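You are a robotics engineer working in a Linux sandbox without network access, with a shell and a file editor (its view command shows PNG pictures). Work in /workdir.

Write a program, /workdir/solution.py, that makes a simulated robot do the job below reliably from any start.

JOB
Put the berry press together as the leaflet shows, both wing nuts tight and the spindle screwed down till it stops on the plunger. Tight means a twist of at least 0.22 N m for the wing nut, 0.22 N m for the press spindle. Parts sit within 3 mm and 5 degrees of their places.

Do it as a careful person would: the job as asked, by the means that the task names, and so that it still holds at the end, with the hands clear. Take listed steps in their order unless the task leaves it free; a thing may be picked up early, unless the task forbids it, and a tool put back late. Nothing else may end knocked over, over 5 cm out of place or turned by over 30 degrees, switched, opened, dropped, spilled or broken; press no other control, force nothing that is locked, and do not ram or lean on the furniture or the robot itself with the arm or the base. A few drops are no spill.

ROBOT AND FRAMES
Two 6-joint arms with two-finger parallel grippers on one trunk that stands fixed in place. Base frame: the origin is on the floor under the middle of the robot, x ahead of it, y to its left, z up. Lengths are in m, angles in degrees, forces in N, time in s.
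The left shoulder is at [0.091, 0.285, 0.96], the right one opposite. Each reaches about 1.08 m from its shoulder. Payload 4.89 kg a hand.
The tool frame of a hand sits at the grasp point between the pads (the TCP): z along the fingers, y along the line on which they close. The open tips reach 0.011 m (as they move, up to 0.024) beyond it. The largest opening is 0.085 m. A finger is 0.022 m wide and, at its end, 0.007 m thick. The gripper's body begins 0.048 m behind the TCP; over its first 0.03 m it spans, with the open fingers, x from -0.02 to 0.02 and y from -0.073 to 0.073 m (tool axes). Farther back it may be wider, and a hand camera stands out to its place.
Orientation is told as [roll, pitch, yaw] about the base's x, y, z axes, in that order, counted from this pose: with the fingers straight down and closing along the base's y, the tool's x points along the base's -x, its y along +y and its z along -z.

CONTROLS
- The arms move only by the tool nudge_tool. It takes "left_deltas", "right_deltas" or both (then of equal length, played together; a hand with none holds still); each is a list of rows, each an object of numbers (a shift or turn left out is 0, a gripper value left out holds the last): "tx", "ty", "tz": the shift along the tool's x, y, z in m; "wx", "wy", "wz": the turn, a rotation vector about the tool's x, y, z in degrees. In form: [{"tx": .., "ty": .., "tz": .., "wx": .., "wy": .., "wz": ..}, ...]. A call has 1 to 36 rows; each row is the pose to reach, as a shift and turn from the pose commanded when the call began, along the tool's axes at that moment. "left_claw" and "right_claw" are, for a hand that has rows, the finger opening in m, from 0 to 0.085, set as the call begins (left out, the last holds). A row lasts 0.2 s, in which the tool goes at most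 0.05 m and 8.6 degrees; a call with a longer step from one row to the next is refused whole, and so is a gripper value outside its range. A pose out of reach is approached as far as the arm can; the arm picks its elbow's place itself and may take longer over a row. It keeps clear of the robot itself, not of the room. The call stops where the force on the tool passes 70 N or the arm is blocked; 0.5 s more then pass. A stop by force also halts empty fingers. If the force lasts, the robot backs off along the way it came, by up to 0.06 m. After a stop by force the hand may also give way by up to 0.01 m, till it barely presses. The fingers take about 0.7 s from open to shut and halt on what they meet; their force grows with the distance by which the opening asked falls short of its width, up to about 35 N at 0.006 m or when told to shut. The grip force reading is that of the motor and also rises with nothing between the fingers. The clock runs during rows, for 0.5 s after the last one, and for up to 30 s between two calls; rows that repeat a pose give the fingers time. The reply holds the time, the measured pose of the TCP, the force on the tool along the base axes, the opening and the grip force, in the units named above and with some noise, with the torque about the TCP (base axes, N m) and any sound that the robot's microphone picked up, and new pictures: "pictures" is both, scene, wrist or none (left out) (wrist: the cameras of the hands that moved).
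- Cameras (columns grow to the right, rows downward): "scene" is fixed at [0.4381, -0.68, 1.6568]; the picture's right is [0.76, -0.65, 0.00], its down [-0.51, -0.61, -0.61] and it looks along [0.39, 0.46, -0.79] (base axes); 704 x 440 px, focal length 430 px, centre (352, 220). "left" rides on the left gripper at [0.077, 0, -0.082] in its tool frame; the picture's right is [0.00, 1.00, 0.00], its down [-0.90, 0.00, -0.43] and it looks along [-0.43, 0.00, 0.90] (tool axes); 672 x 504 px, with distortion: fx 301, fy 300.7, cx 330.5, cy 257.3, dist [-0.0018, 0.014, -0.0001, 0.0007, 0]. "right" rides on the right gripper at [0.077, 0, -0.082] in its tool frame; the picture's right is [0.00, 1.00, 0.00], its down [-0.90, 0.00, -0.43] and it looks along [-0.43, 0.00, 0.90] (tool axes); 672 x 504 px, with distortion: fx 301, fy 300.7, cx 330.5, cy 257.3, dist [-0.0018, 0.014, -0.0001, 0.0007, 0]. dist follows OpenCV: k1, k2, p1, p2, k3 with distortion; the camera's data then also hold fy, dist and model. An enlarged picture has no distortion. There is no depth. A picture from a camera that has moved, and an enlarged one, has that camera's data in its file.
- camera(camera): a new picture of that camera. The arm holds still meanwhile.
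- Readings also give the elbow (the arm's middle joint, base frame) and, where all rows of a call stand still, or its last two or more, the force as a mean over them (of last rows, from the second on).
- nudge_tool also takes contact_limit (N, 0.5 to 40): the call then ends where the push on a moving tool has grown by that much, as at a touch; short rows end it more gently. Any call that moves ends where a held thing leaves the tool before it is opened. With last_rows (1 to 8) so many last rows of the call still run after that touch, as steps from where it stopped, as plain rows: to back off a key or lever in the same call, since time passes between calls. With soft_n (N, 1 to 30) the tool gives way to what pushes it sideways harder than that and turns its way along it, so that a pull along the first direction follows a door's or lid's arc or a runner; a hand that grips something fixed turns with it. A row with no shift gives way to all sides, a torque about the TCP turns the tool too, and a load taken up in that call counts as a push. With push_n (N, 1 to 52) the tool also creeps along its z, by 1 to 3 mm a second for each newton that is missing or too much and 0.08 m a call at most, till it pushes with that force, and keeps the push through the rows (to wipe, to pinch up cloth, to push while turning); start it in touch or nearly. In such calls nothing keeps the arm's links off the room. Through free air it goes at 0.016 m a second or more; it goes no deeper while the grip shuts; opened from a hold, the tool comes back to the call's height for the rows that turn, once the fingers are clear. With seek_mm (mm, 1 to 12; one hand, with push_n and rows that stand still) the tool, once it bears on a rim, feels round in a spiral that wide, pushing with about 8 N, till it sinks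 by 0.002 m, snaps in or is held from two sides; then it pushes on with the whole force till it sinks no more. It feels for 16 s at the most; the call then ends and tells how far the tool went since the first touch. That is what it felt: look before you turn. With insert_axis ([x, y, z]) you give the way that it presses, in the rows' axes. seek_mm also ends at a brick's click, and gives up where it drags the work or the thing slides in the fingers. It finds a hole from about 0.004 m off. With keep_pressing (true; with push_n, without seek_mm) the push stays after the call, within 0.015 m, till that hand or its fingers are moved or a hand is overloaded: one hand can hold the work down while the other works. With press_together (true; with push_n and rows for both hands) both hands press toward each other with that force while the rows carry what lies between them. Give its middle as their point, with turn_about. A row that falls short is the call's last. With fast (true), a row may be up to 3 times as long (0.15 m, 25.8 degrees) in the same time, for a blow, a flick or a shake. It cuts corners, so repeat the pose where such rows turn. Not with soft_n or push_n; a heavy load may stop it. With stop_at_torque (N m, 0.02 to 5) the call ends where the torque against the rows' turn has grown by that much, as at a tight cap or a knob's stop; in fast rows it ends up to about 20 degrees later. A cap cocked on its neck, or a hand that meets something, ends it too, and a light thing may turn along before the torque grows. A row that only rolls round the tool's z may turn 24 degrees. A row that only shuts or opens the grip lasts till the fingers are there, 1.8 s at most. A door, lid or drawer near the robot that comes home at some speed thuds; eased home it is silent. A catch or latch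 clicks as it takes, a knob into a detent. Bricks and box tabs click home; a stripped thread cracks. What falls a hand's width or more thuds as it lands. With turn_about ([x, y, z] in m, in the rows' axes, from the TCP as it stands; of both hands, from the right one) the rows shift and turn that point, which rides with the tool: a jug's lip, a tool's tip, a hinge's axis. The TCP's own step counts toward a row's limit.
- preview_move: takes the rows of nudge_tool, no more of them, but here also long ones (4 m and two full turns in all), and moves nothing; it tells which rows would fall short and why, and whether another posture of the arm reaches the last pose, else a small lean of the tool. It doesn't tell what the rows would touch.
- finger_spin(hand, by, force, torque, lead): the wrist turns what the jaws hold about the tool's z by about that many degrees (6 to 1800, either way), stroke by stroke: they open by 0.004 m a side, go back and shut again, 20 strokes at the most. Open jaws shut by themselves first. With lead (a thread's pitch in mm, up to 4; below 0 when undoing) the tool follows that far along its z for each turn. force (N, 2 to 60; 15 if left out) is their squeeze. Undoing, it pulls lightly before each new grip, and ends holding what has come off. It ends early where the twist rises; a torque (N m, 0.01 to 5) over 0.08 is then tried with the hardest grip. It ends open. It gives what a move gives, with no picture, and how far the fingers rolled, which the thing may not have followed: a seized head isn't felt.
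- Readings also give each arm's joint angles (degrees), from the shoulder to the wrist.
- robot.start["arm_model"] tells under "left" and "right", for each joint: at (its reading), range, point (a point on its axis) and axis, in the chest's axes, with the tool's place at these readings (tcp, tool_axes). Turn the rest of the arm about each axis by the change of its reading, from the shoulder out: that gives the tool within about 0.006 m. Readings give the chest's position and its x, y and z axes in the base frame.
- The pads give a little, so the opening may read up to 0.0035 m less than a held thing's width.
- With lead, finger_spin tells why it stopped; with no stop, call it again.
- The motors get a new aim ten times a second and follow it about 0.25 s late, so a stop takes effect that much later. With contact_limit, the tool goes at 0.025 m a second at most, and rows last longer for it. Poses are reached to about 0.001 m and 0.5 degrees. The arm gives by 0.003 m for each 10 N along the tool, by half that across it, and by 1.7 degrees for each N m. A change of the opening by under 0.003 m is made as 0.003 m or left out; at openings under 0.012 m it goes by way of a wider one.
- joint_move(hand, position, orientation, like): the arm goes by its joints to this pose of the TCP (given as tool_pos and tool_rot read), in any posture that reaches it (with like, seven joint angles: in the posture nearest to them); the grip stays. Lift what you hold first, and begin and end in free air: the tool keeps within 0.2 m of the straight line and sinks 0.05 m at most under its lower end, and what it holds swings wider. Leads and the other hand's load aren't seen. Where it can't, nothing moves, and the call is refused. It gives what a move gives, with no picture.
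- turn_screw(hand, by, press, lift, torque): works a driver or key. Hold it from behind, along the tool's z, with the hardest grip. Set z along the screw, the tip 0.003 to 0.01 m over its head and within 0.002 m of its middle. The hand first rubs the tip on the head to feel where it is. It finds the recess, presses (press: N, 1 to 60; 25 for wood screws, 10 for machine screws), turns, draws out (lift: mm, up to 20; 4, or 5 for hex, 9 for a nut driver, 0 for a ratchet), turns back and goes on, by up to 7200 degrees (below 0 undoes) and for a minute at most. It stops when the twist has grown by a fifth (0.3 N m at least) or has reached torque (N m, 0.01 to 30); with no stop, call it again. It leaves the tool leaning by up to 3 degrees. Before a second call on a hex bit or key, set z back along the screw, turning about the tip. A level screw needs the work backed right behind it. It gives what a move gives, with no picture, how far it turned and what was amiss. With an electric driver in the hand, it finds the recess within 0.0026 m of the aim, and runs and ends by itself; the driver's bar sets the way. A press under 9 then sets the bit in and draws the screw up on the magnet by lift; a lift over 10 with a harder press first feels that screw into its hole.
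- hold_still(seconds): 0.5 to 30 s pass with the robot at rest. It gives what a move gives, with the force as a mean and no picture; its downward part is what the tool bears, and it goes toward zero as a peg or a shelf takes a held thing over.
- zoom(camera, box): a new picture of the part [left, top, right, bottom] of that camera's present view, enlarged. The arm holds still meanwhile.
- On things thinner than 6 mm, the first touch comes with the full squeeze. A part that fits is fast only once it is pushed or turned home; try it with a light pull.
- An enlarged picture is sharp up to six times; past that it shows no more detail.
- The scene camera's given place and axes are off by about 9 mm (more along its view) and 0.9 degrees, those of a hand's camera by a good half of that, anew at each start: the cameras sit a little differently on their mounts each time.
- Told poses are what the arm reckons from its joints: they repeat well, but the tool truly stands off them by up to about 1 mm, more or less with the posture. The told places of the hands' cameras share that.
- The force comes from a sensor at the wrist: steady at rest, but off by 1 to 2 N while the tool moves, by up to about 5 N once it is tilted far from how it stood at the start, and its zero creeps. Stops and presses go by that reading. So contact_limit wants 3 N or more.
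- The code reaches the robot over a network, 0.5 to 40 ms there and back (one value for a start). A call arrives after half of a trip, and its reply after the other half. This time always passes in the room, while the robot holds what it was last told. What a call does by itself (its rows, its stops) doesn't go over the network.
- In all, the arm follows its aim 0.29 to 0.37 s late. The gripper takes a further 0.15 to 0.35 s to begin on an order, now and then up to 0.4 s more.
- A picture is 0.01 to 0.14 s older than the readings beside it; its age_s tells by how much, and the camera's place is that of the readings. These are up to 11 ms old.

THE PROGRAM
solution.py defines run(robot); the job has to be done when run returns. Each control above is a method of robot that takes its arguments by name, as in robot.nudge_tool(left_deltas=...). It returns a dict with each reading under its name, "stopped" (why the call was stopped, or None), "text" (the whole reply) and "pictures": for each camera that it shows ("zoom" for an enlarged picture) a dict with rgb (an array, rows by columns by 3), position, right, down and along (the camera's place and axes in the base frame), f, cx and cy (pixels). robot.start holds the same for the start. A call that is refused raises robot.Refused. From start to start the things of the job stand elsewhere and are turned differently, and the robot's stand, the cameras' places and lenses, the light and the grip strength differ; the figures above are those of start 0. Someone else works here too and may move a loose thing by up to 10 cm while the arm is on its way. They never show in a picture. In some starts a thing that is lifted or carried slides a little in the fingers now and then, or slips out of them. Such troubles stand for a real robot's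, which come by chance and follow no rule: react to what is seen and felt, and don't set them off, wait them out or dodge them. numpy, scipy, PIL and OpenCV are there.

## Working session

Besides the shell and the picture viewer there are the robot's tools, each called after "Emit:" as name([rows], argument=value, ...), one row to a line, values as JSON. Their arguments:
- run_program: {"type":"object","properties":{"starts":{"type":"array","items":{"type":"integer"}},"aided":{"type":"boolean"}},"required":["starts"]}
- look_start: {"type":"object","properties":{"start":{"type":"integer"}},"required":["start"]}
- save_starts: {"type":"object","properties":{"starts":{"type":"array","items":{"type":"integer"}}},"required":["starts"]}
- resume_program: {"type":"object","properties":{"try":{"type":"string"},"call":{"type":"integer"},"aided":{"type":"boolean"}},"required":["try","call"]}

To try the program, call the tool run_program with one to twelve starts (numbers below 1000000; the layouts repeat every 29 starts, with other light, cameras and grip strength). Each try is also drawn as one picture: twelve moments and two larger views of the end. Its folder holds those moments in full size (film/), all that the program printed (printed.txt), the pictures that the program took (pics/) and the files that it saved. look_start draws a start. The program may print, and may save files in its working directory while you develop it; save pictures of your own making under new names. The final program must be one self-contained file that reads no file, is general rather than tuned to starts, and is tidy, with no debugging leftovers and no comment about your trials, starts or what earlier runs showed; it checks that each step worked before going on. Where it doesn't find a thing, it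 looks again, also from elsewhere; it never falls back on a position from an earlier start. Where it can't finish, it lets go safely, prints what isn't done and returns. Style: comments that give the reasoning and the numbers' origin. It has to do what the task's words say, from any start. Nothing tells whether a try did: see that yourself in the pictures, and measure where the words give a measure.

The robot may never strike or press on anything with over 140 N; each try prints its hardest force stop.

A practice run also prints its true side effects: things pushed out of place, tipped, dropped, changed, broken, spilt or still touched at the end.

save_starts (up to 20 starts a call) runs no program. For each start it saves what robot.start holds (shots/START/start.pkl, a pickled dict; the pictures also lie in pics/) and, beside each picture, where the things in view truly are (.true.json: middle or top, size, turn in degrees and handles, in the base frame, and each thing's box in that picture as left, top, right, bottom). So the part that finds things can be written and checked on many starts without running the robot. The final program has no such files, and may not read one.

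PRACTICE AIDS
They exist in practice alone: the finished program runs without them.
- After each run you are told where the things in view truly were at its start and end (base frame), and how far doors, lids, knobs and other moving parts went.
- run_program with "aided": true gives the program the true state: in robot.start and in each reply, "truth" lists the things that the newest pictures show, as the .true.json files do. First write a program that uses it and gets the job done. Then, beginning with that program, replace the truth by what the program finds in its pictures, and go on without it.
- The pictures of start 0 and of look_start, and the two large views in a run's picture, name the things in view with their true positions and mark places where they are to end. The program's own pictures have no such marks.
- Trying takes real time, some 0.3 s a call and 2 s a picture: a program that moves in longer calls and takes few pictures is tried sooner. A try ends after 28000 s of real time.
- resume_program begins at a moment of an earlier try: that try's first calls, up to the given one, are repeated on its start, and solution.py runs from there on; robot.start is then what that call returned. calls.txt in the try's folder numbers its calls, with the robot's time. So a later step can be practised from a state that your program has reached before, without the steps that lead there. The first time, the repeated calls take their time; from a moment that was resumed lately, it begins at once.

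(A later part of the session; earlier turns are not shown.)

```bash
cd /workdir; cat src/p0_dev.py src/p1_geo.py src/p2_parts.py
```

```text
import pickle, time  #dev
T0 = time.time(); NPIC = [0]  #dev
def log(*a):  #dev
    np.set_printoptions(precision=2, suppress=True, linewidth=200)  #dev
    with open('log.txt', 'a') as f: print(*a, file=f)  #dev
def show(T): return np.r_[T[:3, 3] * 1000, rotvec(T)].round(1)  #dev
def log_arm(arm, T, claw, options):  #dev
    r = arm.reply  #dev
    log('  ', arm.side[0], '#%d' % arm.robot.n, 't%.0f' % r['t'], (arm.pose[:3, 3] * 1000).round(1), 'err', ((arm.pose - T)[:3, 3] * 1000).round(1), rotvec(arm.pose @ inv(T)).round(1), 'F', arm.force.round(1), 'Tz %.3f' % arm.torque[2], 'w %.1f' % (arm.width * 1000), '' if claw is None else 'c%.0f' % (claw * 1000), options or '', (r['stopped'] or '').split(';')[0].split(': ')[-1], r.get('sound', ''))  #dev
def keep(arm, picture, view):  #dev
    NPIC[0] += 1; view.n = NPIC[0]  #dev
    p = {k: v for k, v in picture.items() if k != 'rgb'}  #dev
    p.update(jpg=cv2.imencode('.jpg', picture['rgb'][:, :, ::-1], [1, 97, cv2.IMWRITE_JPEG_SAMPLING_FACTOR, cv2.IMWRITE_JPEG_SAMPLING_FACTOR_444])[1], tool=arm.pose, width=arm.width, mount=arm.mount, wood=arm.wood, side=arm.side)  #dev
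    with open('views.pkl', 'ab') as f: pickle.dump(p, f)  #dev
import traceback, base64  #dev
STATE = None  #dev
class Counted:  #dev
    def __init__(self, robot): self.r, self.n, self.start, self.Refused = robot, 0, robot.start, robot.Refused  #dev
    def __getattr__(self, k):  #dev
        def f(**a):  #dev
            self.n += 1; r = getattr(self.r, k)(**a)  #dev
            self.truth = r.get('truth') or []  #dev
            if r.get('truth'): pickle.dump((self.n, NPIC[0] + 1, r['truth']), open('truth.pkl', 'ab'))  #dev
            return r  #dev
        return f  #dev
def skip(job, robot, k):  #dev
    models = dict(PAN=PAN, RACK=RACK, HOOP=HOOP, PLUNGER=PLUNGER, BAR=BAR, NUT=NUT, SPINDLE=SPINDLE, STAVE=STAVE, SPINDLE_BLOCK=SPINDLE_BLOCK)  #dev
    arms = dict(left=job.left, right=job.right)  #dev
    if STATE:  #dev
        st = pickle.loads(base64.b64decode(STATE))  #dev
        if k < st['k']: return True  #dev
        if k == st['k']:  #dev
            robot.n = st['n']; job.__dict__.update(st['job']); job.busy = arms[st['busy']]  #dev
            def mk(d): s = Solid.__new__(Solid); s.__dict__.update(d); return s  #dev
            job.things = {n: (models[s] if isinstance(s, str) else [mk(d) for d in s], T) for n, (s, T) in st['things'].items()}  #dev
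            for n, a in arms.items(): a.__dict__.update(st[n])  #dev
    st = dict(k=k, n=robot.n, busy=job.busy.side, job={a: b for a, b in job.__dict__.items() if a not in ('left', 'right', 'busy', 'things')},  #dev
              things={n: (next((m for m in models if models[m] is s), None) or [d.__dict__ for d in s], T) for n, (s, T) in job.things.items()},  #dev
              **{n: {a: b for a, b in arm.__dict__.items() if a not in ('robot', 'reply')} for n, arm in arms.items()})  #dev
    pickle.dump(st, open(f'state{k}.pkl', 'wb')); log('STEP', k, 'call', robot.n, 'real %.0f' % (time.time() - T0))  #dev
"""Assembles the berry press in the leaflet's order: staves, top hoop, plunger, crossbar, wing nuts, spindle.

All parts are found with the hand cameras: first by colour, then by fitting a solid model of the part to its
edges. The right hand builds; the left hand brings it what lies beyond its reach. Units are m, N and degrees.
"""
from collections import namedtuple
from contextlib import suppress
from functools import lru_cache, partial
from itertools import chain, islice, product
from operator import itemgetter

import cv2
import numpy as np
from scipy.optimize import least_squares
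from scipy.sparse.csgraph import dijkstra
from scipy.spatial.transform import Rotation

MM = 0.001
X, Y, UP = np.eye(3)
first = itemgetter(0)


class Trouble(Exception):
    """A step has failed; it is tried again once the hand is empty and the scene has been looked at afresh."""


# ------------------------------------------------------------------------------------------------ poses and solids

def unit(v):
    return v / (np.linalg.norm(v, axis=-1, keepdims=True) + 1e-12)


def cross(a, b):
    """For two single vectors this is many times quicker than numpy's."""
    return np.array([a[1] * b[2] - a[2] * b[1], a[2] * b[0] - a[0] * b[2], a[0] * b[1] - a[1] * b[0]])


def wrap(angle, period=360.0):
    return (angle + period / 2) % period - period / 2


def pose(at=(0, 0, 0), turn=(0, 0, 0)):
    """A 4 x 4 pose from a place and a rotation vector or matrix."""
    T = np.eye(4)
    T[:3, :3] = turn if np.ndim(turn) == 2 else Rotation.from_rotvec(turn, degrees=True).as_matrix()
    T[:3, 3] = at
    return T


def spin(angle):
    return pose(turn=angle * UP)


def shifted(T, by):
    return pose(T[:3, 3] + by, T[:3, :3])


def inv(T):
    return pose(-T[:3, :3].T @ T[:3, 3], T[:3, :3].T)


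def carry(T, points):
    return np.asarray(points) @ T[:3, :3].T + T[:3, 3]


def rotvec(T):
    return Rotation.from_matrix(T[:3, :3]).as_rotvec(degrees=True)


def bearing(v):
    return np.degrees(np.arctan2(v[1], v[0]))


def toward(angle):
    return np.array([np.cos(np.radians(angle)), np.sin(np.radians(angle)), 0.0])


def angle_between(a, b):
    return np.degrees(np.arccos(np.clip(unit(a) @ unit(b), -1, 1)))


def flat_distance(a, b):
    return np.linalg.norm(np.asarray(a)[..., :2] - np.asarray(b)[..., :2], axis=-1)


def upright(T):
    return pose(T[:3, 3], bearing(T[:3, 0]) * UP)


def backed(T, by=40 * MM):
    return T @ pose([0, 0, -by])


def all_round(T, step=30):
    return [T @ spin(a) for a in range(0, 360, step)]


def lattice(low, high, cell):
    return np.stack(np.meshgrid(*(np.arange(a, b, cell) for a, b in zip(low, high)), indexing='ij'), -1)


DOWN = pose(turn=180 * Y)                                   # the tool at roll, pitch and yaw 0
ALONG_X = pose(turn=np.array([Y, UP, X]).T)                 # lays a prism along x; its outline is then (y, z)
ALONG_Y = pose(turn=np.array([X, UP, -Y]).T)                # lays a prism along y; its outline is then (x, z)


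class Solid:
    """A convex prism, given in mm. It yields the edges that a camera sees, hides what is behind it and is an obstacle.

    With `taper` its top is smaller than its foot by these factors. A bore only lends its two rims to the picture;
    `hole` is the radius about the z axis within which it is empty.
    """

    def __init__(self, outline, low, high, place=np.eye(4), bore=False, taper=1.0, hole=0.0):
        flat = np.array(outline, float) * MM
        sides = np.roll(flat, -1, 0) - flat
        if sides[0, 0] * sides[1, 1] < sides[0, 1] * sides[1, 0]:
            flat = flat[::-1]
        n = len(flat)
        foot, top = np.c_[flat, np.full(n, low * MM)], np.c_[flat * taper, np.full(n, high * MM)]
        normals = np.vstack([unit(np.cross(np.roll(foot, -1, 0) - foot, top - foot) / MM ** 2), -UP, UP])
        edges = []                                          # rows: point, direction, the two faces, is it a crease
        for i in range(n):
            j = (i + 1) % n
            lines = [(foot[i], foot[j], n, 1), (top[i], top[j], n + 1, 1)]
            for a, b, other, crease in lines + ([] if bore else [(foot[j], top[j], j, n < 12)]):
                count = int(np.clip(np.linalg.norm(b - a) / (1.5 * MM), 1, 14 + np.linalg.norm(b - a) / (12 * MM)))
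                edges += [np.r_[a + (b - a) * (k + .5) / count, unit(b - a), i, other, crease] for k in range(count)]
        edges = np.array(edges)
        self.bore, self.hole = bore, hole * MM
        self.corners = carry(place, np.vstack([foot, top]))
        self.normals = normals @ place[:3, :3].T
        self.offsets = (self.corners @ self.normals.T).max(0)
        self.points, self.tangents = carry(place, edges[:, :3]), edges[:, 3:6] @ place[:3, :3].T
        self.faces, self.crease = edges[:, 6:8].astype(int), edges[:, 8] > 0
        self.low, self.high = self.corners.min(0), self.corners.max(0)

    def edges(self, eye):
        """Points and directions of the creases and the outline that face the eye."""
        front = (self.normals @ eye - self.offsets > 0)[self.faces]
        keep = front[:, 1] if self.bore else np.where(self.crease, front.any(1), front[:, 0] != front[:, 1])
        return self.points[keep], self.tangents[keep]

    def hides(self, points, eye, grow):
        """Whether the line from each point to the eye passes through the solid, grown by `grow`."""
        start = points @ self.normals.T - self.offsets - grow
        end = self.normals @ eye - self.offsets - grow
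        cut = start / np.where(abs(start - end) < 1e-12, 1e-12, start - end)
        enter = np.where(start > 0, np.where(end > 0, 2.0, cut), 0.0).max(1)
        leave = np.where((start <= 0) & (end > 0), cut, 1.0).min(1)
        if self.hole:                                       # the line is farthest from the axis at one of its ends
            ends = [points + share[:, None] * (eye - points) for share in (enter, leave)]
            return (enter < leave) & (np.maximum(*(np.hypot(p[:, 0], p[:, 1]) for p in ends)) > self.hole - grow)
        return enter < leave

    def gap(self, points):
        gaps = (self.normals @ points.T - self.offsets[:, None]).max(0)
        return np.maximum(gaps, self.hole - np.hypot(points[:, 0], points[:, 1])) if self.hole else gaps


def block(x, y, z, **more):
    """A box; a single number is a full size about zero, a pair a range."""
    (x0, x1), (y0, y1), (z0, z1) = (r if np.ndim(r) else (-r / 2, r / 2) for r in (x, y, z))
    return Solid([(x0, y0), (x1, y0), (x1, y1), (x0, y1)], z0, z1, **more)


def rod(radius, low, high, x=0.0, **more):
    count = 24 if radius < 10 else 48 if radius < 50 else 72
    a = np.arange(count) * 2 * np.pi / count
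    return Solid(np.c_[x + radius * np.cos(a), radius * np.sin(a)], low, high, **more)


def corners_of(solids):
    return np.vstack([solid.corners for solid in solids])


@lru_cache(maxsize=None)
def ball_round(*solids):
    corners = corners_of(solids)
    middle = (corners.min(0) + corners.max(0)) / 2
    return middle, np.linalg.norm(corners - middle, axis=1).max()


def middle_of(solids):
    return ball_round(*solids)[0]


def radius_of(solids):
    return ball_round(*solids)[1]


def turned_over(solids, T):
    return T @ pose(middle_of(solids), 180 * X) @ pose(-middle_of(solids))


def within(solids, points):
    return np.any([solid.gap(points) < -0.5 * MM for solid in solids if not solid.bore], 0)


def filling(solids, count):
    """So many points spread through some solids."""
    corners = corners_of(solids)
    points = np.random.default_rng(0).uniform(corners.min(0), corners.max(0), (50 * count, 3))
    return points[within(solids, points)][:count]


def skin(solids, spacing=5 * MM):
    """Points all over some solids, for clearance checks."""
    points = []
    for solid in solids:
        grid = lattice(solid.low + MM, solid.high, 2 * spacing).reshape(-1, 3)
        points += [solid.corners, solid.points, grid[abs(solid.gap(grid) + spacing) < spacing]]
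    points = np.vstack(points)
    return points[np.unique(np.round(points / spacing), axis=0, return_index=True)[1]]


def hidden(points, eye, things, grow):
    """Which points lie behind any of the things, given as pairs of solids and pose."""
    out = np.zeros(len(points), bool)
    for solids, T in things:
        local, local_eye = carry(inv(T), points), carry(inv(T), eye)
        for solid in solids:
            if not solid.bore:
                out |= solid.hides(local, local_eye, grow)
    return out


def least_gap(points, radii, things):
    """The smallest gap between some balls and the things; gaps over 30 mm all count the same."""
    least, radii = 30 * MM, np.broadcast_to(radii, len(points))
    points = np.ascontiguousarray(points.T)                 # a row for each coordinate is far quicker here
    for solids, T in things:
        middle, radius = ball_round(*solids)
        offsets = points - carry(T, middle)[:, None]
        near = np.flatnonzero((offsets * offsets).sum(0) < (radii + (radius + max(least, 0))) ** 2)
        local, sizes = T[:3, :3].T @ offsets[:, near] + middle[:, None], radii[near]
        for solid in solids if len(near) else ():
            close = np.maximum(solid.low[:, None] - local, local - solid.high[:, None]).max(0) < sizes + least
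            if close.any() and not solid.bore:
                least = min(least, (solid.gap(local[:, close].T) - sizes[close]).min())
    return least

# ------------------------------------------------------------------------------------------------ the parts
# Sizes in mm, triangulated from hand camera pictures. A part's frame lies in the middle of its underside.

POST_X = 97                         # the posts, and the crossbar's holes, from the middle
RING_TOP, PAN_FLOOR, SHOULDER, POST_TOP = 62, 40, 180, 209          # heights over the table
PAN_RADIUS, SOCKET_RADIUS = 118, 56.6
RACK_FLOOR, RACK_TOP, SLOT_PITCH = 8, 26, 38
STAVE_LENGTH, HOOP_HEIGHT, PLUNGER_HEIGHT, SPINDLE_LENGTH = 100, 15, 116, 96
BAR_HEIGHT, BOSS_TOP = 14, 26
NUT_RADIUS, NUT_SPAN, WING_TIP = 9, 44, 16.8

WING = [(8, 2.5), (17.9, 7.8), (22, 16.8), (19.3, 23.5), (12, 22.6), (7.7, 13.5)]
POSTS = [rod(r, low, high, x=side * POST_X) for side in (1, -1)
         for r, low, high in ((8, PAN_FLOOR, SHOULDER), (4, SHOULDER, POST_TOP))]
POST_END = [rod(4, SHOULDER + BAR_HEIGHT, POST_TOP - 1.5), rod(4, POST_TOP - 1.5, POST_TOP, taper=0.75)]
PAN = [rod(PAN_RADIUS, 0, PAN_FLOOR), block(20, (-148, -110), (10, 50)), rod(PAN_RADIUS, PAN_FLOOR, 57, hole=112),
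       rod(70, PAN_FLOOR, RING_TOP, hole=46)] + POSTS
PAN_INSIDE = [rod(108, PAN_FLOOR, 57)]
RACK = [block(5 * SLOT_PITCH + 39, 40, (0, RACK_TOP)), block(5 * SLOT_PITCH + 68, 50, (0, RACK_FLOOR))]
HOOP = [rod(69, 0, HOOP_HEIGHT, hole=46), rod(46, 0, HOOP_HEIGHT, bore=True)]
PLUNGER = [rod(43.6, 0, 15.5), rod(18.8, 15.5, PLUNGER_HEIGHT - 5), rod(19.9, PLUNGER_HEIGHT - 5, PLUNGER_HEIGHT)]
BAR = [block(228, 30, (0, BAR_HEIGHT)), rod(14, BAR_HEIGHT, BOSS_TOP)] + \
      [rod(5, 0, BAR_HEIGHT, x=side * POST_X, bore=True) for side in (1, -1)]
NUT = [rod(NUT_RADIUS, 0, 12.6), rod(4.3, 0, 12.6, bore=True)] + \
      [Solid(np.array(WING) * [side, 1], -2.5, 2.5, place=ALONG_Y) for side in (1, -1)]
NUT_LYING = pose([0, 12 * MM, NUT_RADIUS * MM], 90 * X)     # on its barrel, with its middle over the origin
HANDLE = pose([0, 0, (SPINDLE_LENGTH - 9) * MM]) @ ALONG_X
SPINDLE = [rod(5.5, 0, 33), rod(6.5, 33, SPINDLE_LENGTH - 22.5), rod(11, SPINDLE_LENGTH - 22.5, SPINDLE_LENGTH),
           rod(4.4, -22, 22, place=HANDLE), rod(7.5, 22, 46, place=HANDLE), rod(7.5, -46, -22, place=HANDLE)]
SPINDLE_FOOT = 9                    # the spindle's tip over the table as it stands in its block
SPINDLE_BLOCK = [block(52, 52, (0, 45))]


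def stave(place=np.eye(4)):
    """Both ends are chamfered alike, so either may be the foot."""
    return [block(8, 18, (0, 3), place=place, taper=(12 / 8, 22 / 18)),
            block(12, 22, (3, STAVE_LENGTH - 3), place=place),
            block(12, 22, (STAVE_LENGTH - 3, STAVE_LENGTH), place=place, taper=(8 / 12, 18 / 22))]


def slot(k):
    return pose([(k - 2.5) * SLOT_PITCH * MM, 0, RACK_FLOOR * MM])


def socket(k):
    return spin(30 * k) @ pose([SOCKET_RADIUS * MM, 0, PAN_FLOOR * MM])


STAVE = stave()
SOLIDS = {'stave': STAVE, 'hoop': HOOP, 'plunger': PLUNGER, 'crossbar': BAR, 'wing nut': NUT, 'spindle': SPINDLE}
FULL_RACK = RACK + [solid for k in range(6) for solid in stave(slot(k))]


def kind_of(name):
    return name.rstrip(' 0123456789')


def tip_reach(opening):
    """How far the fingertips reach beyond the TCP: they swing on links of 57 mm."""
    return 24 * MM - 57 * MM * (1 - np.cos(np.arcsin(max(opening / 2 - 5 * MM, 0) / (57 * MM))))


@lru_cache(maxsize=None)
def gripper(opening_mm):
    """The hand in its tool frame: pads, pad carriers, links, palm, body, cable box and camera."""
    half, tip = opening_mm / 2, tip_reach(opening_mm * MM) / MM
    elbow = min(61 + half / 2, 74)
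    solids = []
    for side in (1, -1):
        link = np.array([(half, tip - 38), (half + 14, tip - 38), (half + 27, tip - 44), (elbow, -64), (elbow, -76),
                         (6, -88)]) * [side, 1]
        solids += [block(22, sorted((side * half, side * (half + 7))), (tip - 38, tip)),
                   block(19, sorted((side * (half + 7), side * (half + 14))), (tip - 45, tip - 7)),
                   Solid(cv2.convexHull(link.astype('f4'))[:, 0], -19, 19, place=ALONG_X)]
    return solids + [block(40, 86, (-100, -48)), rod(38, -190, -98), block((-56, -30), 36, (-124, -84)),
                     block((62, 101), 32, (-121, -85))]
```

```bash
cd /workdir; cat src/p3_view.py src/p4_map.py
```

```text
# ------------------------------------------------------------------------------------------------ seeing

MOUNT_DOUBT = [4 * MM, 4 * MM, 9 * MM, 0.6, 0.6, 0.6]       # how far a camera may sit off its told place


class View:
    """One picture of a hand camera, with the hand that shows in it."""

    def __init__(self, picture, hand, mount, wood=None):
        self.rgb, self.hand, self.wood = picture['rgb'], hand, wood
        axes = Rotation.from_matrix(np.array([picture[k] for k in ('right', 'down', 'along')]).T).as_matrix()
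        self.told = pose(picture['position'], axes)
        self.focal = np.array([picture['f'], picture.get('fy', picture['f'])])
        self.centre = np.array([picture['cx'], picture['cy']]) - 0.5    # told from the pixel's corner
        self.lens = np.array(picture.get('dist', np.zeros(5)), float)
        # In logarithms, brightness and colour cast are mere offsets.
        logs = np.log(cv2.GaussianBlur(self.rgb.astype('f4'), (0, 0), 0.9) + 6)
        self.colour = np.dstack([logs[..., 0] - logs[..., 1], logs[..., 1] - logs[..., 2], logs[..., 1]])
        self.remount(mount)

    def remount(self, mount):
        """Takes the camera's true seat (shift and turn in its own axes) into account."""
        self.pose = self.told @ pose(mount[:3], mount[3:])
        self.eye = self.pose[:3, 3]

    def pixels(self, points):
        local = (points - self.eye) @ self.pose[:3, :3]
        depth = np.maximum(local[..., 2], 1e-3)
        x, y = np.clip(local[..., 0] / depth, -3, 3), np.clip(local[..., 1] / depth, -3, 3)
        k1, k2, p1, p2, _ = self.lens
        r2 = x * x + y * y
        gain = 1 + k1 * r2 + k2 * r2 * r2
        return np.stack([x * gain + 2 * p1 * x * y + p2 * (r2 + 2 * x * x),
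                         y * gain + 2 * p2 * x * y + p1 * (r2 + 2 * y * y)], -1) * self.focal + self.centre

    def inside(self, pixels):
        return ((pixels > 4) & (pixels < np.array(self.rgb.shape[1::-1]) - 5)).all(-1)

    def pixel_size(self, point):
        return np.linalg.norm(point - self.eye) / self.focal[0]

    def across(self, points, tangents):
        """Where edges lie in the picture, and the direction across them."""
        at = self.pixels(points)
        along = unit(self.pixels(points + 1e-4 * tangents) - at)
        return at, np.stack([along[..., 1], -along[..., 0]], -1)

    def tone(self, name):
        """0 to 1 for each pixel: table, red paint, bare metal or oak, told by how its hue differs from the table's."""
        red, yellow = (self.colour[..., :2] - self.wood).transpose(2, 0, 1)
        ramp = lambda value, low, high: np.clip((value - low) / (high - low), 0, 1)
        if name == 'table':
            return ramp(-np.hypot(red, yellow / 1.8), -0.12, -0.06)
        if name == 'red':
            return ramp(red, 0.35, 0.55)
        if name == 'metal':
            return ramp(-yellow, 0.08, 0.18) * ramp(-red, -0.03, 0.04)
        return ramp(red - 0.3 * yellow, 0.025, 0.075) * ramp(yellow, -0.27, -0.17) * ramp(yellow / 2 - red, -0.3, -0.2)


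def sample(image, pixels):
    pixels = pixels.astype('f4')
    return cv2.remap(image, pixels[..., 0], pixels[..., 1], cv2.INTER_LINEAR, borderMode=cv2.BORDER_REPLICATE)


def visible_edges(view, solids, T, others=()):
    """The edges of a part at pose T that show in a view, in the part's frame."""
    eye = carry(inv(T), view.eye)
    points, tangents = (np.vstack(a) for a in zip(*(s.edges(eye) for s in solids)))
    keep = ~hidden(points + 0.5 * MM * unit(eye - points), eye, [(solids, np.eye(4))], -0.1 * MM)
    points, tangents = points[keep], tangents[keep]
    world = carry(T, points)
    keep = view.inside(view.pixels(world)) & ~hidden(world, view.eye, [view.hand, *others], 1 * MM)
    return points[keep], tangents[keep]


def contrast(change, signed):
    """The size of a step in colour across an edge; if `signed`, only a red that is brighter on its right counts."""
    return np.maximum(-change @ [1, 0, 1], 0) if signed else np.linalg.norm(change * [1.5, 1.5, 1], axis=-1)


def seek_edges(view, points, tangents, reach, signed):
    """Looks across each expected edge, `reach` pixels either way, for the clearest step in colour."""
    at, normal = view.across(points, tangents)
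    along = np.stack([-normal[:, 1], normal[:, 0]], -1)
    steps = np.arange(-np.ceil(reach) - 1.5, np.ceil(reach) + 1.6, 0.5)
    line = at[:, None] + steps[:, None] * normal[:, None]
    profile = sum(sample(view.colour, line + k * along[:, None]) for k in (-2, 0, 2)) / 3
    slope = contrast(profile[:, 2:] - profile[:, :-2], signed)
    steps = steps[1:-1]
    peak = (slope[:, 1:-1] >= slope[:, :-2]) & (slope[:, 1:-1] > slope[:, 2:])
    merit = np.where(peak, np.sqrt(slope[:, 1:-1]) * np.exp(-0.5 * (steps[1:-1] / reach) ** 2), 0)
    best, rows = merit.argmax(1) + 1, np.arange(len(at))
    before, top, after = (slope[rows, best + k] for k in (-1, 0, 1))
    offset = steps[best] + 0.25 * (before - after) / np.minimum(before - 2 * top + after, -1e-9)
    # The grain of the picture makes slopes of up to about 0.012 a pixel.
    return at + normal * offset[:, None], normal, (merit.max(1) > 0) & (top > 0.015)


def nudged(T, step, axes):
    """T shifted and turned about its own origin by six numbers that count along `axes`."""
    return pose(T[:3, 3] + axes @ step[:3], pose(turn=axes @ step[3:6])[:3, :3] @ T[:3, :3])


def fit_edges(views, edges_of, guess, doubt, axes=np.eye(3), reach=2 * MM, mount=None, signed=False):
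    """Fits a pose to the pictures; `doubt` is how far each of its six numbers may be off (0: it is known).

    With `mount`, the camera's seat is fitted along with it. Gives the pose, the share of the expected edges that
    were found within a pixel of their place, and the seat.
    """
    doubt = np.r_[doubt, np.zeros(6) if mount is None else MOUNT_DOUBT]
    free = np.flatnonzero(doubt)

    def unpack(z):
        step = np.zeros(12)
        step[free] = z * doubt[free]
        if mount is not None:
            for view in views:
                view.remount(mount + step[6:])
        return nudged(guess, step, axes), step[6:]

    def misses(z):
        T, _ = unpack(z)
        return np.concatenate([((view.pixels(carry(T, points)) - found) * normal).sum(1)
                               for view, points, found, normal in matches])

    z = np.zeros(len(free))
    for share in (1, 0.6, 0.35, 0.2, 0):
        T, _ = unpack(z)
        matches, weights, widths, expected = [], [], [], 0
        for view in views:
            points, tangents = edges_of(view, T)
            if len(points) < 10:
                continue
            size = view.pixel_size(carry(T, points.mean(0)))
            pixels = max(2.5, share * reach / size)
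            found, normal, clear = seek_edges(view, carry(T, points), tangents @ T[:3, :3].T, pixels, signed)
            matches.append((view, points[clear], found[clear], normal[clear]))
            # Neighbouring points share their errors: a picture is worth some 30 readings, good to 0.15 mm each.
            weights += [30 / len(points) / max(0.15 * MM / size, 0.4) ** 2] * clear.sum()
            widths += [pixels / 3] * clear.sum()
            expected += len(points)
        if len(weights) < 20:
            return guess, 0.0, mount
        miss = misses(z)
        slopes = np.array([(misses(z + 0.01 * e) - miss) / 0.01 for e in np.eye(len(z))]).T
        step = np.zeros(len(z))
        for _ in range(5):                                  # least squares that heed far-off points less and less
            weighted = slopes.T * weights / (1 + ((miss + slopes @ step) / widths) ** 2)
            step = -np.linalg.solve(weighted @ slopes + np.eye(len(z)), weighted @ miss + z)
        z = z + step
    quality = (abs(misses(z)) < 1.3).sum() / expected
    T, step = unpack(z)
    return T, quality, None if mount is None else mount + step


def scan_edges(views, edges_of, guesses, shifts, signed=False):
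    """Tries each guess at each shift and gives the pose whose edges lie best on those of the pictures."""
    grid = np.linalg.norm(shifts[1] - shifts[0])
    scores = np.zeros((len(guesses), len(shifts)))
    for view in views:
        blur = max(0.8, 0.45 * grid / view.pixel_size(guesses[0][:3, 3]))
        soft = cv2.GaussianBlur(view.colour, (0, 0), blur)
        for i, T in enumerate(guesses):
            points, tangents = edges_of(view, T)
            if len(points) < 10:
                continue
            pick = slice(None, None, 1 + len(points) // 250)
            points = carry(T, points[pick])
            _, normal = view.across(points, tangents[pick] @ T[:3, :3].T)
            at, span = view.pixels(points + shifts[:, None]), normal * 1.3 * blur
            step = contrast(sample(soft, at + span) - sample(soft, at - span), signed)
            scores[i] += (step / (step + 0.15)).mean(1)         # a faint edge counts nearly as much as a strong one
    i, j = np.unravel_index(scores.argmax(), scores.shape)
    return shifted(guesses[i], shifts[j])


def square(span, step, a=X, b=Y):
    ticks = np.arange(-round(span / step), round(span / step) + 1) * step
    return np.array([s * a + t * b for s in ticks for t in ticks])


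def ring_edges(view, T, others=()):
    """The top edges of the pan's twelve-sided ring of sockets: the sharpest mark that the pan has."""
    lines = [((a, t * a, RING_TOP), side * Y) for a, side in ((46.15, 1), (48.3, -1), (64.95, 1), (68.1, -1))
             for t in np.linspace(-.2, .2, 5)]
    lines += [((r, side * 12.8, RING_TOP), -side * X) for r in (54, 57, 60) for side in (1, -1)]
    points, tangents = (np.vstack([carry(spin(30 * k), a) for k in range(12)]) for a in zip(*lines))
    world = carry(T, points * MM)
    keep = view.inside(view.pixels(world)) & ~hidden(world, view.eye, [view.hand, *others], 1 * MM)
    return points[keep] * MM, tangents[keep]


# ------------------------------------------------------------------------------------------------ finding by colour

CELL = 2 * MM
MAP_X, MAP_Y = np.arange(0.50, 1.20, CELL), np.arange(-1.0, 0.70, CELL)     # all that the two arms can reach
MAP = np.stack(np.meshgrid(MAP_X, MAP_Y, [0.0], indexing='ij'), -1)[:, :, 0]


def cell_of(points):
    """The map's cell under each point, as a pair of indices."""
    cells = np.clip(((points - MAP[0, 0]) / CELL).round().astype(int)[..., :2], 0, np.array(MAP.shape[:2]) - 1)
    return cells[..., 0], cells[..., 1]


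def open_share(view, things=()):
    """0 where a picture shows the hand or one of the things, else 1."""
    mask = np.ones(view.rgb.shape[:2], 'f4')
    for solids, T in (view.hand, *things):
        for solid in solids:
            corners = carry(T, solid.corners)
            if ((corners - view.eye) @ view.pose[:3, 2]).min() > -20 * MM:
                cv2.fillConvexPoly(mask, cv2.convexHull(view.pixels(corners).astype('i4')), 0)
    return cv2.erode(mask, np.ones((9, 9)))


def wood_colour(views, table):
    """The table's hue to this camera: it is what most of the surface in reach shows."""
    hues = []
    for view in views:
        at = view.pixels(MAP[75:275:5, 125:725:5] + table * UP)
        hues.append(sample(view.colour, at)[view.inside(at) & (sample(open_share(view), at) > 0.5)][:, :2])
    hues = np.vstack(hues)
    return np.median(hues[(hues[:, 0] < 0.6) & (hues[:, 1] > 0.25)], 0)


def plan_view(views, tone, height, things=(), scant=0.001):
    """The tone that the views agree on at one height, as a map; things at other heights smear out.

    Steep views count most. Where they count little more than `scant` in all, the map fades.
    """
    total, weight = np.zeros(MAP.shape[:2], 'f4'), np.full(MAP.shape[:2], scant, 'f4')
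    for view in views:
        at = view.pixels(MAP + height * UP)
        steep = -unit(MAP + height * UP - view.eye)[..., 2]
        share = view.inside(at) * sample(open_share(view, things), at) * steep ** 4
        total += share * sample(view.tone(tone), at)
        weight += share
    return total / weight


def stencil(look, yaw):
    """A filter that gives the mean tone on a shape less a multiple of that around it."""
    ticks = np.arange(-look.size // 2, look.size // 2 + 1) * CELL / MM
    a, b = np.meshgrid(ticks, ticks, indexing='ij')
    c, s, _ = toward(yaw)
    x, y = c * a + s * b, c * b - s * a
    on, off = look.shape(x, y), look.surround(x, y) & ~look.shape(x, y)
    return (on / on.sum() - look.strict * off / off.sum()).astype('f4')


def disc(radius, hole=0.0):
    return lambda x, y: (np.hypot(x, y) <= radius) & (np.hypot(x, y) >= hole)


def best_match(chart, look, allowed=True):
    """Where a shape fits a map best: its score, and a pose at height 0."""
    best = (-1.0, np.eye(4))
    for yaw in look.yaws:
        scores = np.where(allowed, cv2.filter2D(chart, -1, stencil(look, yaw)), -1)
        cell = np.unravel_index(scores.argmax(), scores.shape)
        if scores[cell] > best[0]:
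            best = (scores[cell], pose(MAP[cell], yaw * UP))
    return best


def stave_row(x, y):
    return (abs(x) < 3 * SLOT_PITCH) & (abs(x % SLOT_PITCH - SLOT_PITCH / 2) < 6) & (abs(y) < 11)


# How a part shows from above: its tone, the heights in mm at which that shows, its shape and its surround (tests of
# x and y in mm), the reach of both, the least score that counts, how much the tone counts against it in the surround
# (more for small parts, which a corner of the leaflet would mimic), and the turns to try.
Look = namedtuple('Look', 'tone heights shape surround size least strict yaws', defaults=(1, [0]))
LOOKS = {
    'pan': Look('red', [55], disc(116), disc(135), 135, 0.35),
    'rack': Look('oak', [70, 100], stave_row, lambda x, y: (abs(x) < 140) & (abs(y) < 24), 145, 0.12,
                 yaws=range(84, 97, 2)),
    'crossbar': Look('red', [BAR_HEIGHT], lambda x, y: (abs(x) < 114) & (abs(y) < 15) & (np.hypot(x, y) > 14),
                     lambda x, y: (abs(x) < 130) & (abs(y) < 30), 135, 0.3, yaws=range(0, 180, 3)),
    'hoop': Look('metal', [HOOP_HEIGHT], disc(69, 46), disc(80, 35), 80, 0.3),
    'plunger': Look('metal', [PLUNGER_HEIGHT], disc(20), disc(34), 35, 0.25),
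    'spindle': Look('metal', [SPINDLE_FOOT + SPINDLE_LENGTH], disc(11), disc(30), 30, 0.1, strict=2),
    'wing nut': Look('metal', [NUT_RADIUS + 3], disc(17), disc(40), 40, 0.1, strict=2.5),
}


def spot(views, name, table, allowed=True, things=()):
    """The rough pose of a part that stands on the table, or None; what the known things cover is left out."""
    look = LOOKS[name]
    chart = np.mean([plan_view(views, look.tone, table + h * MM, things, 0.15) for h in look.heights], 0)
    score, T = best_match(chart.astype('f4'), look, allowed)
    spot.score = score  #dev
    return shifted(T, table * UP) if score > look.least else None


def postures(kind, rough):
    """The ways in which a part that was set down may be resting where it was spotted, each at all its turns."""
    if kind == 'wing nut':
        # It stands either way up, or lies on its barrel with the wings level, with one of them on the table, or with both.
        rests = [NUT_LYING @ spin(roll) for roll in (0, 17.5, -17.5)] + [pose([0, 10 * MM, 14.2 * MM], 120.8 * X)]
        return [[rough @ spin(yaw) @ T for yaw in range(0, 180, 10)] for T in (np.eye(4), turned_over(NUT, np.eye(4)))] + \
               [[rough @ spin(yaw) @ T for yaw in range(0, 360, 12)] for T in rests]
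    if kind == 'spindle':
        return [[shifted(rough, SPINDLE_FOOT * MM * UP) @ spin(yaw) for yaw in range(90, 270, 6)]]
    return [[rough @ spin(yaw) for yaw in ((0, -2, 2) if kind == 'crossbar' else (0,))]]


# ------------------------------------------------------------------------------------------------ fallen parts

TONES = {'stave': {'oak'}, 'hoop': {'metal', 'oak'}, 'plunger': {'oak', 'metal'}, 'crossbar': {'red'},
         'wing nut': {'metal'}, 'spindle': {'metal', 'oak'}, 'pan': {'red'}, 'leaflet': {'metal', 'oak', 'red'}}


def likely_poses(solids, grid, score, count):
    """Unlike poses at which a part fills the best scores of a grid, each with its merit, the best first.

    Of many random poses the best 400 are bettered by ever smaller random steps.
    """
    random, cell = np.random.default_rng(0), grid[1, 0, 0, 0] - grid[0, 0, 0, 0]
    middle, size = middle_of(solids), radius_of(solids)
    body, padded = filling(solids, 120) - middle, np.pad(score, 1, constant_values=-1)

    def merit(turns, places, points=body):
        cells = (places[:, None] + points @ turns.transpose(0, 2, 1) - grid[0, 0, 0]) / cell + 1.5
        cells = np.clip(cells.astype(int), 0, np.array(padded.shape) - 1)
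        # Seen from above, a part seems to reach higher than it does; so of two equal poses the lower one wins.
        return padded[tuple(cells.T)].mean(0) - (places[:, 2] - grid[0, 0, 0, 2])

    chances = np.maximum(score.ravel(), 0).astype(float) ** 2 + 1e-12
    turns = Rotation.from_quat(random.normal(size=(60000, 4))).as_matrix()
    places = grid.reshape(-1, 3)[random.choice(len(chances), len(turns), p=chances / chances.sum())]
    places = places - np.einsum('nij,nj->ni', turns, random.choice(body, len(turns)))
    best = merit(turns, places, body[:30]).argsort()[-400:]
    turns, places = turns[best], places[best]
    merits = merit(turns, places)
    for step in np.geomspace(size / 4, cell / 4, 250):
        jog = random.normal(0, step, (2, *places.shape)) * random.random((2, len(places), 1))
        tried = turns @ Rotation.from_rotvec(1.5 * jog[0] / size).as_matrix(), places + jog[1]
        new = merit(*tried)
        better = new > merits
        turns[better], places[better], merits[better] = tried[0][better], tried[1][better], new[better]
    found = []
    for k in merits.argsort()[::-1]:
        T = pose(places[k], turns[k])
        if len(found) < count and all(abs(carry(T, body) - carry(S, body)).max() > size / 6 for _, S in found):
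            found.append((merits[k], T))
    return [(worth, T @ pose(-middle)) for worth, T in found]


def best_fit(views, solids, guesses, things, table):
    """Fits guesses at a part's pose to the edges, then variants of the best one; gives a quality and a pose."""
    random, size, body = np.random.default_rng(0), radius_of(solids), filling(solids, 200)
    centre = pose(body.mean(0))                             # turning about it keeps shift and turn apart
    ball = carry(guesses[0], middle_of(solids) + lattice([-size] * 3, [1.1 * size] * 3, size / 4).reshape(-1, 3))
    before = {view: [thing for thing in things if hidden(ball, view.eye, [thing], 5 * MM).any()] for view in views}
    # Quarter turns after which the part covers much of itself: the colours alone can't tell those poses apart.
    twins = [centre @ pose(turn=R) @ inv(centre) for R in Rotation.create_group('O').as_matrix()]
    twins = [T for T in twins if within(solids, carry(T, body)).mean() > 0.4]
    # And a long part that is shifted along its length still matches most of its edges.
    twins += [pose(s * size * np.eye(3)[body.var(0).argmax()]) for s in np.linspace(-0.35, 0.35, 12)]

    def edges_of(view, T):
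        points, tangents = visible_edges(view, solids, T @ inv(centre), before[view])
        return points - centre[:3, 3], tangents

    def fit(guess):
        T = guess @ centre
        for shift, turn in ((4 * MM, 10), (2 * MM, 5)):
            T, quality, _ = fit_edges(views, edges_of, T, [shift] * 3 + [turn] * 3, reach=shift)
        shown, T = sum(len(edges_of(view, T)[0]) for view in views), T @ inv(centre)
        shown /= 1 + sum(len(visible_edges(view, solids, T)[0]) for view in views)
        sunk = table - carry(T, corners_of(solids))[:, 2].min()
        # Few edges fit by chance more easily, no part lies in the table, and most land the right way up.
        return quality * shown ** 0.25 - 0.03 * max(sunk / MM - 2, 0) + 0.02 * T[2, 2], T

    best = max(map(fit, guesses), key=first)
    for _ in range(3):
        jogs = [pose(random.normal(0, size / 8, 3), random.normal(0, 12, 3)) for _ in range(16)]
        variants = twins + [centre @ jog @ inv(centre) for jog in jogs]
        last, best = best, max([best] + [fit(best[1] @ T) for T in variants], key=first)
        if best[0] < last[0] + 0.02 and best[0] > 0.5:
            break
    return best
```

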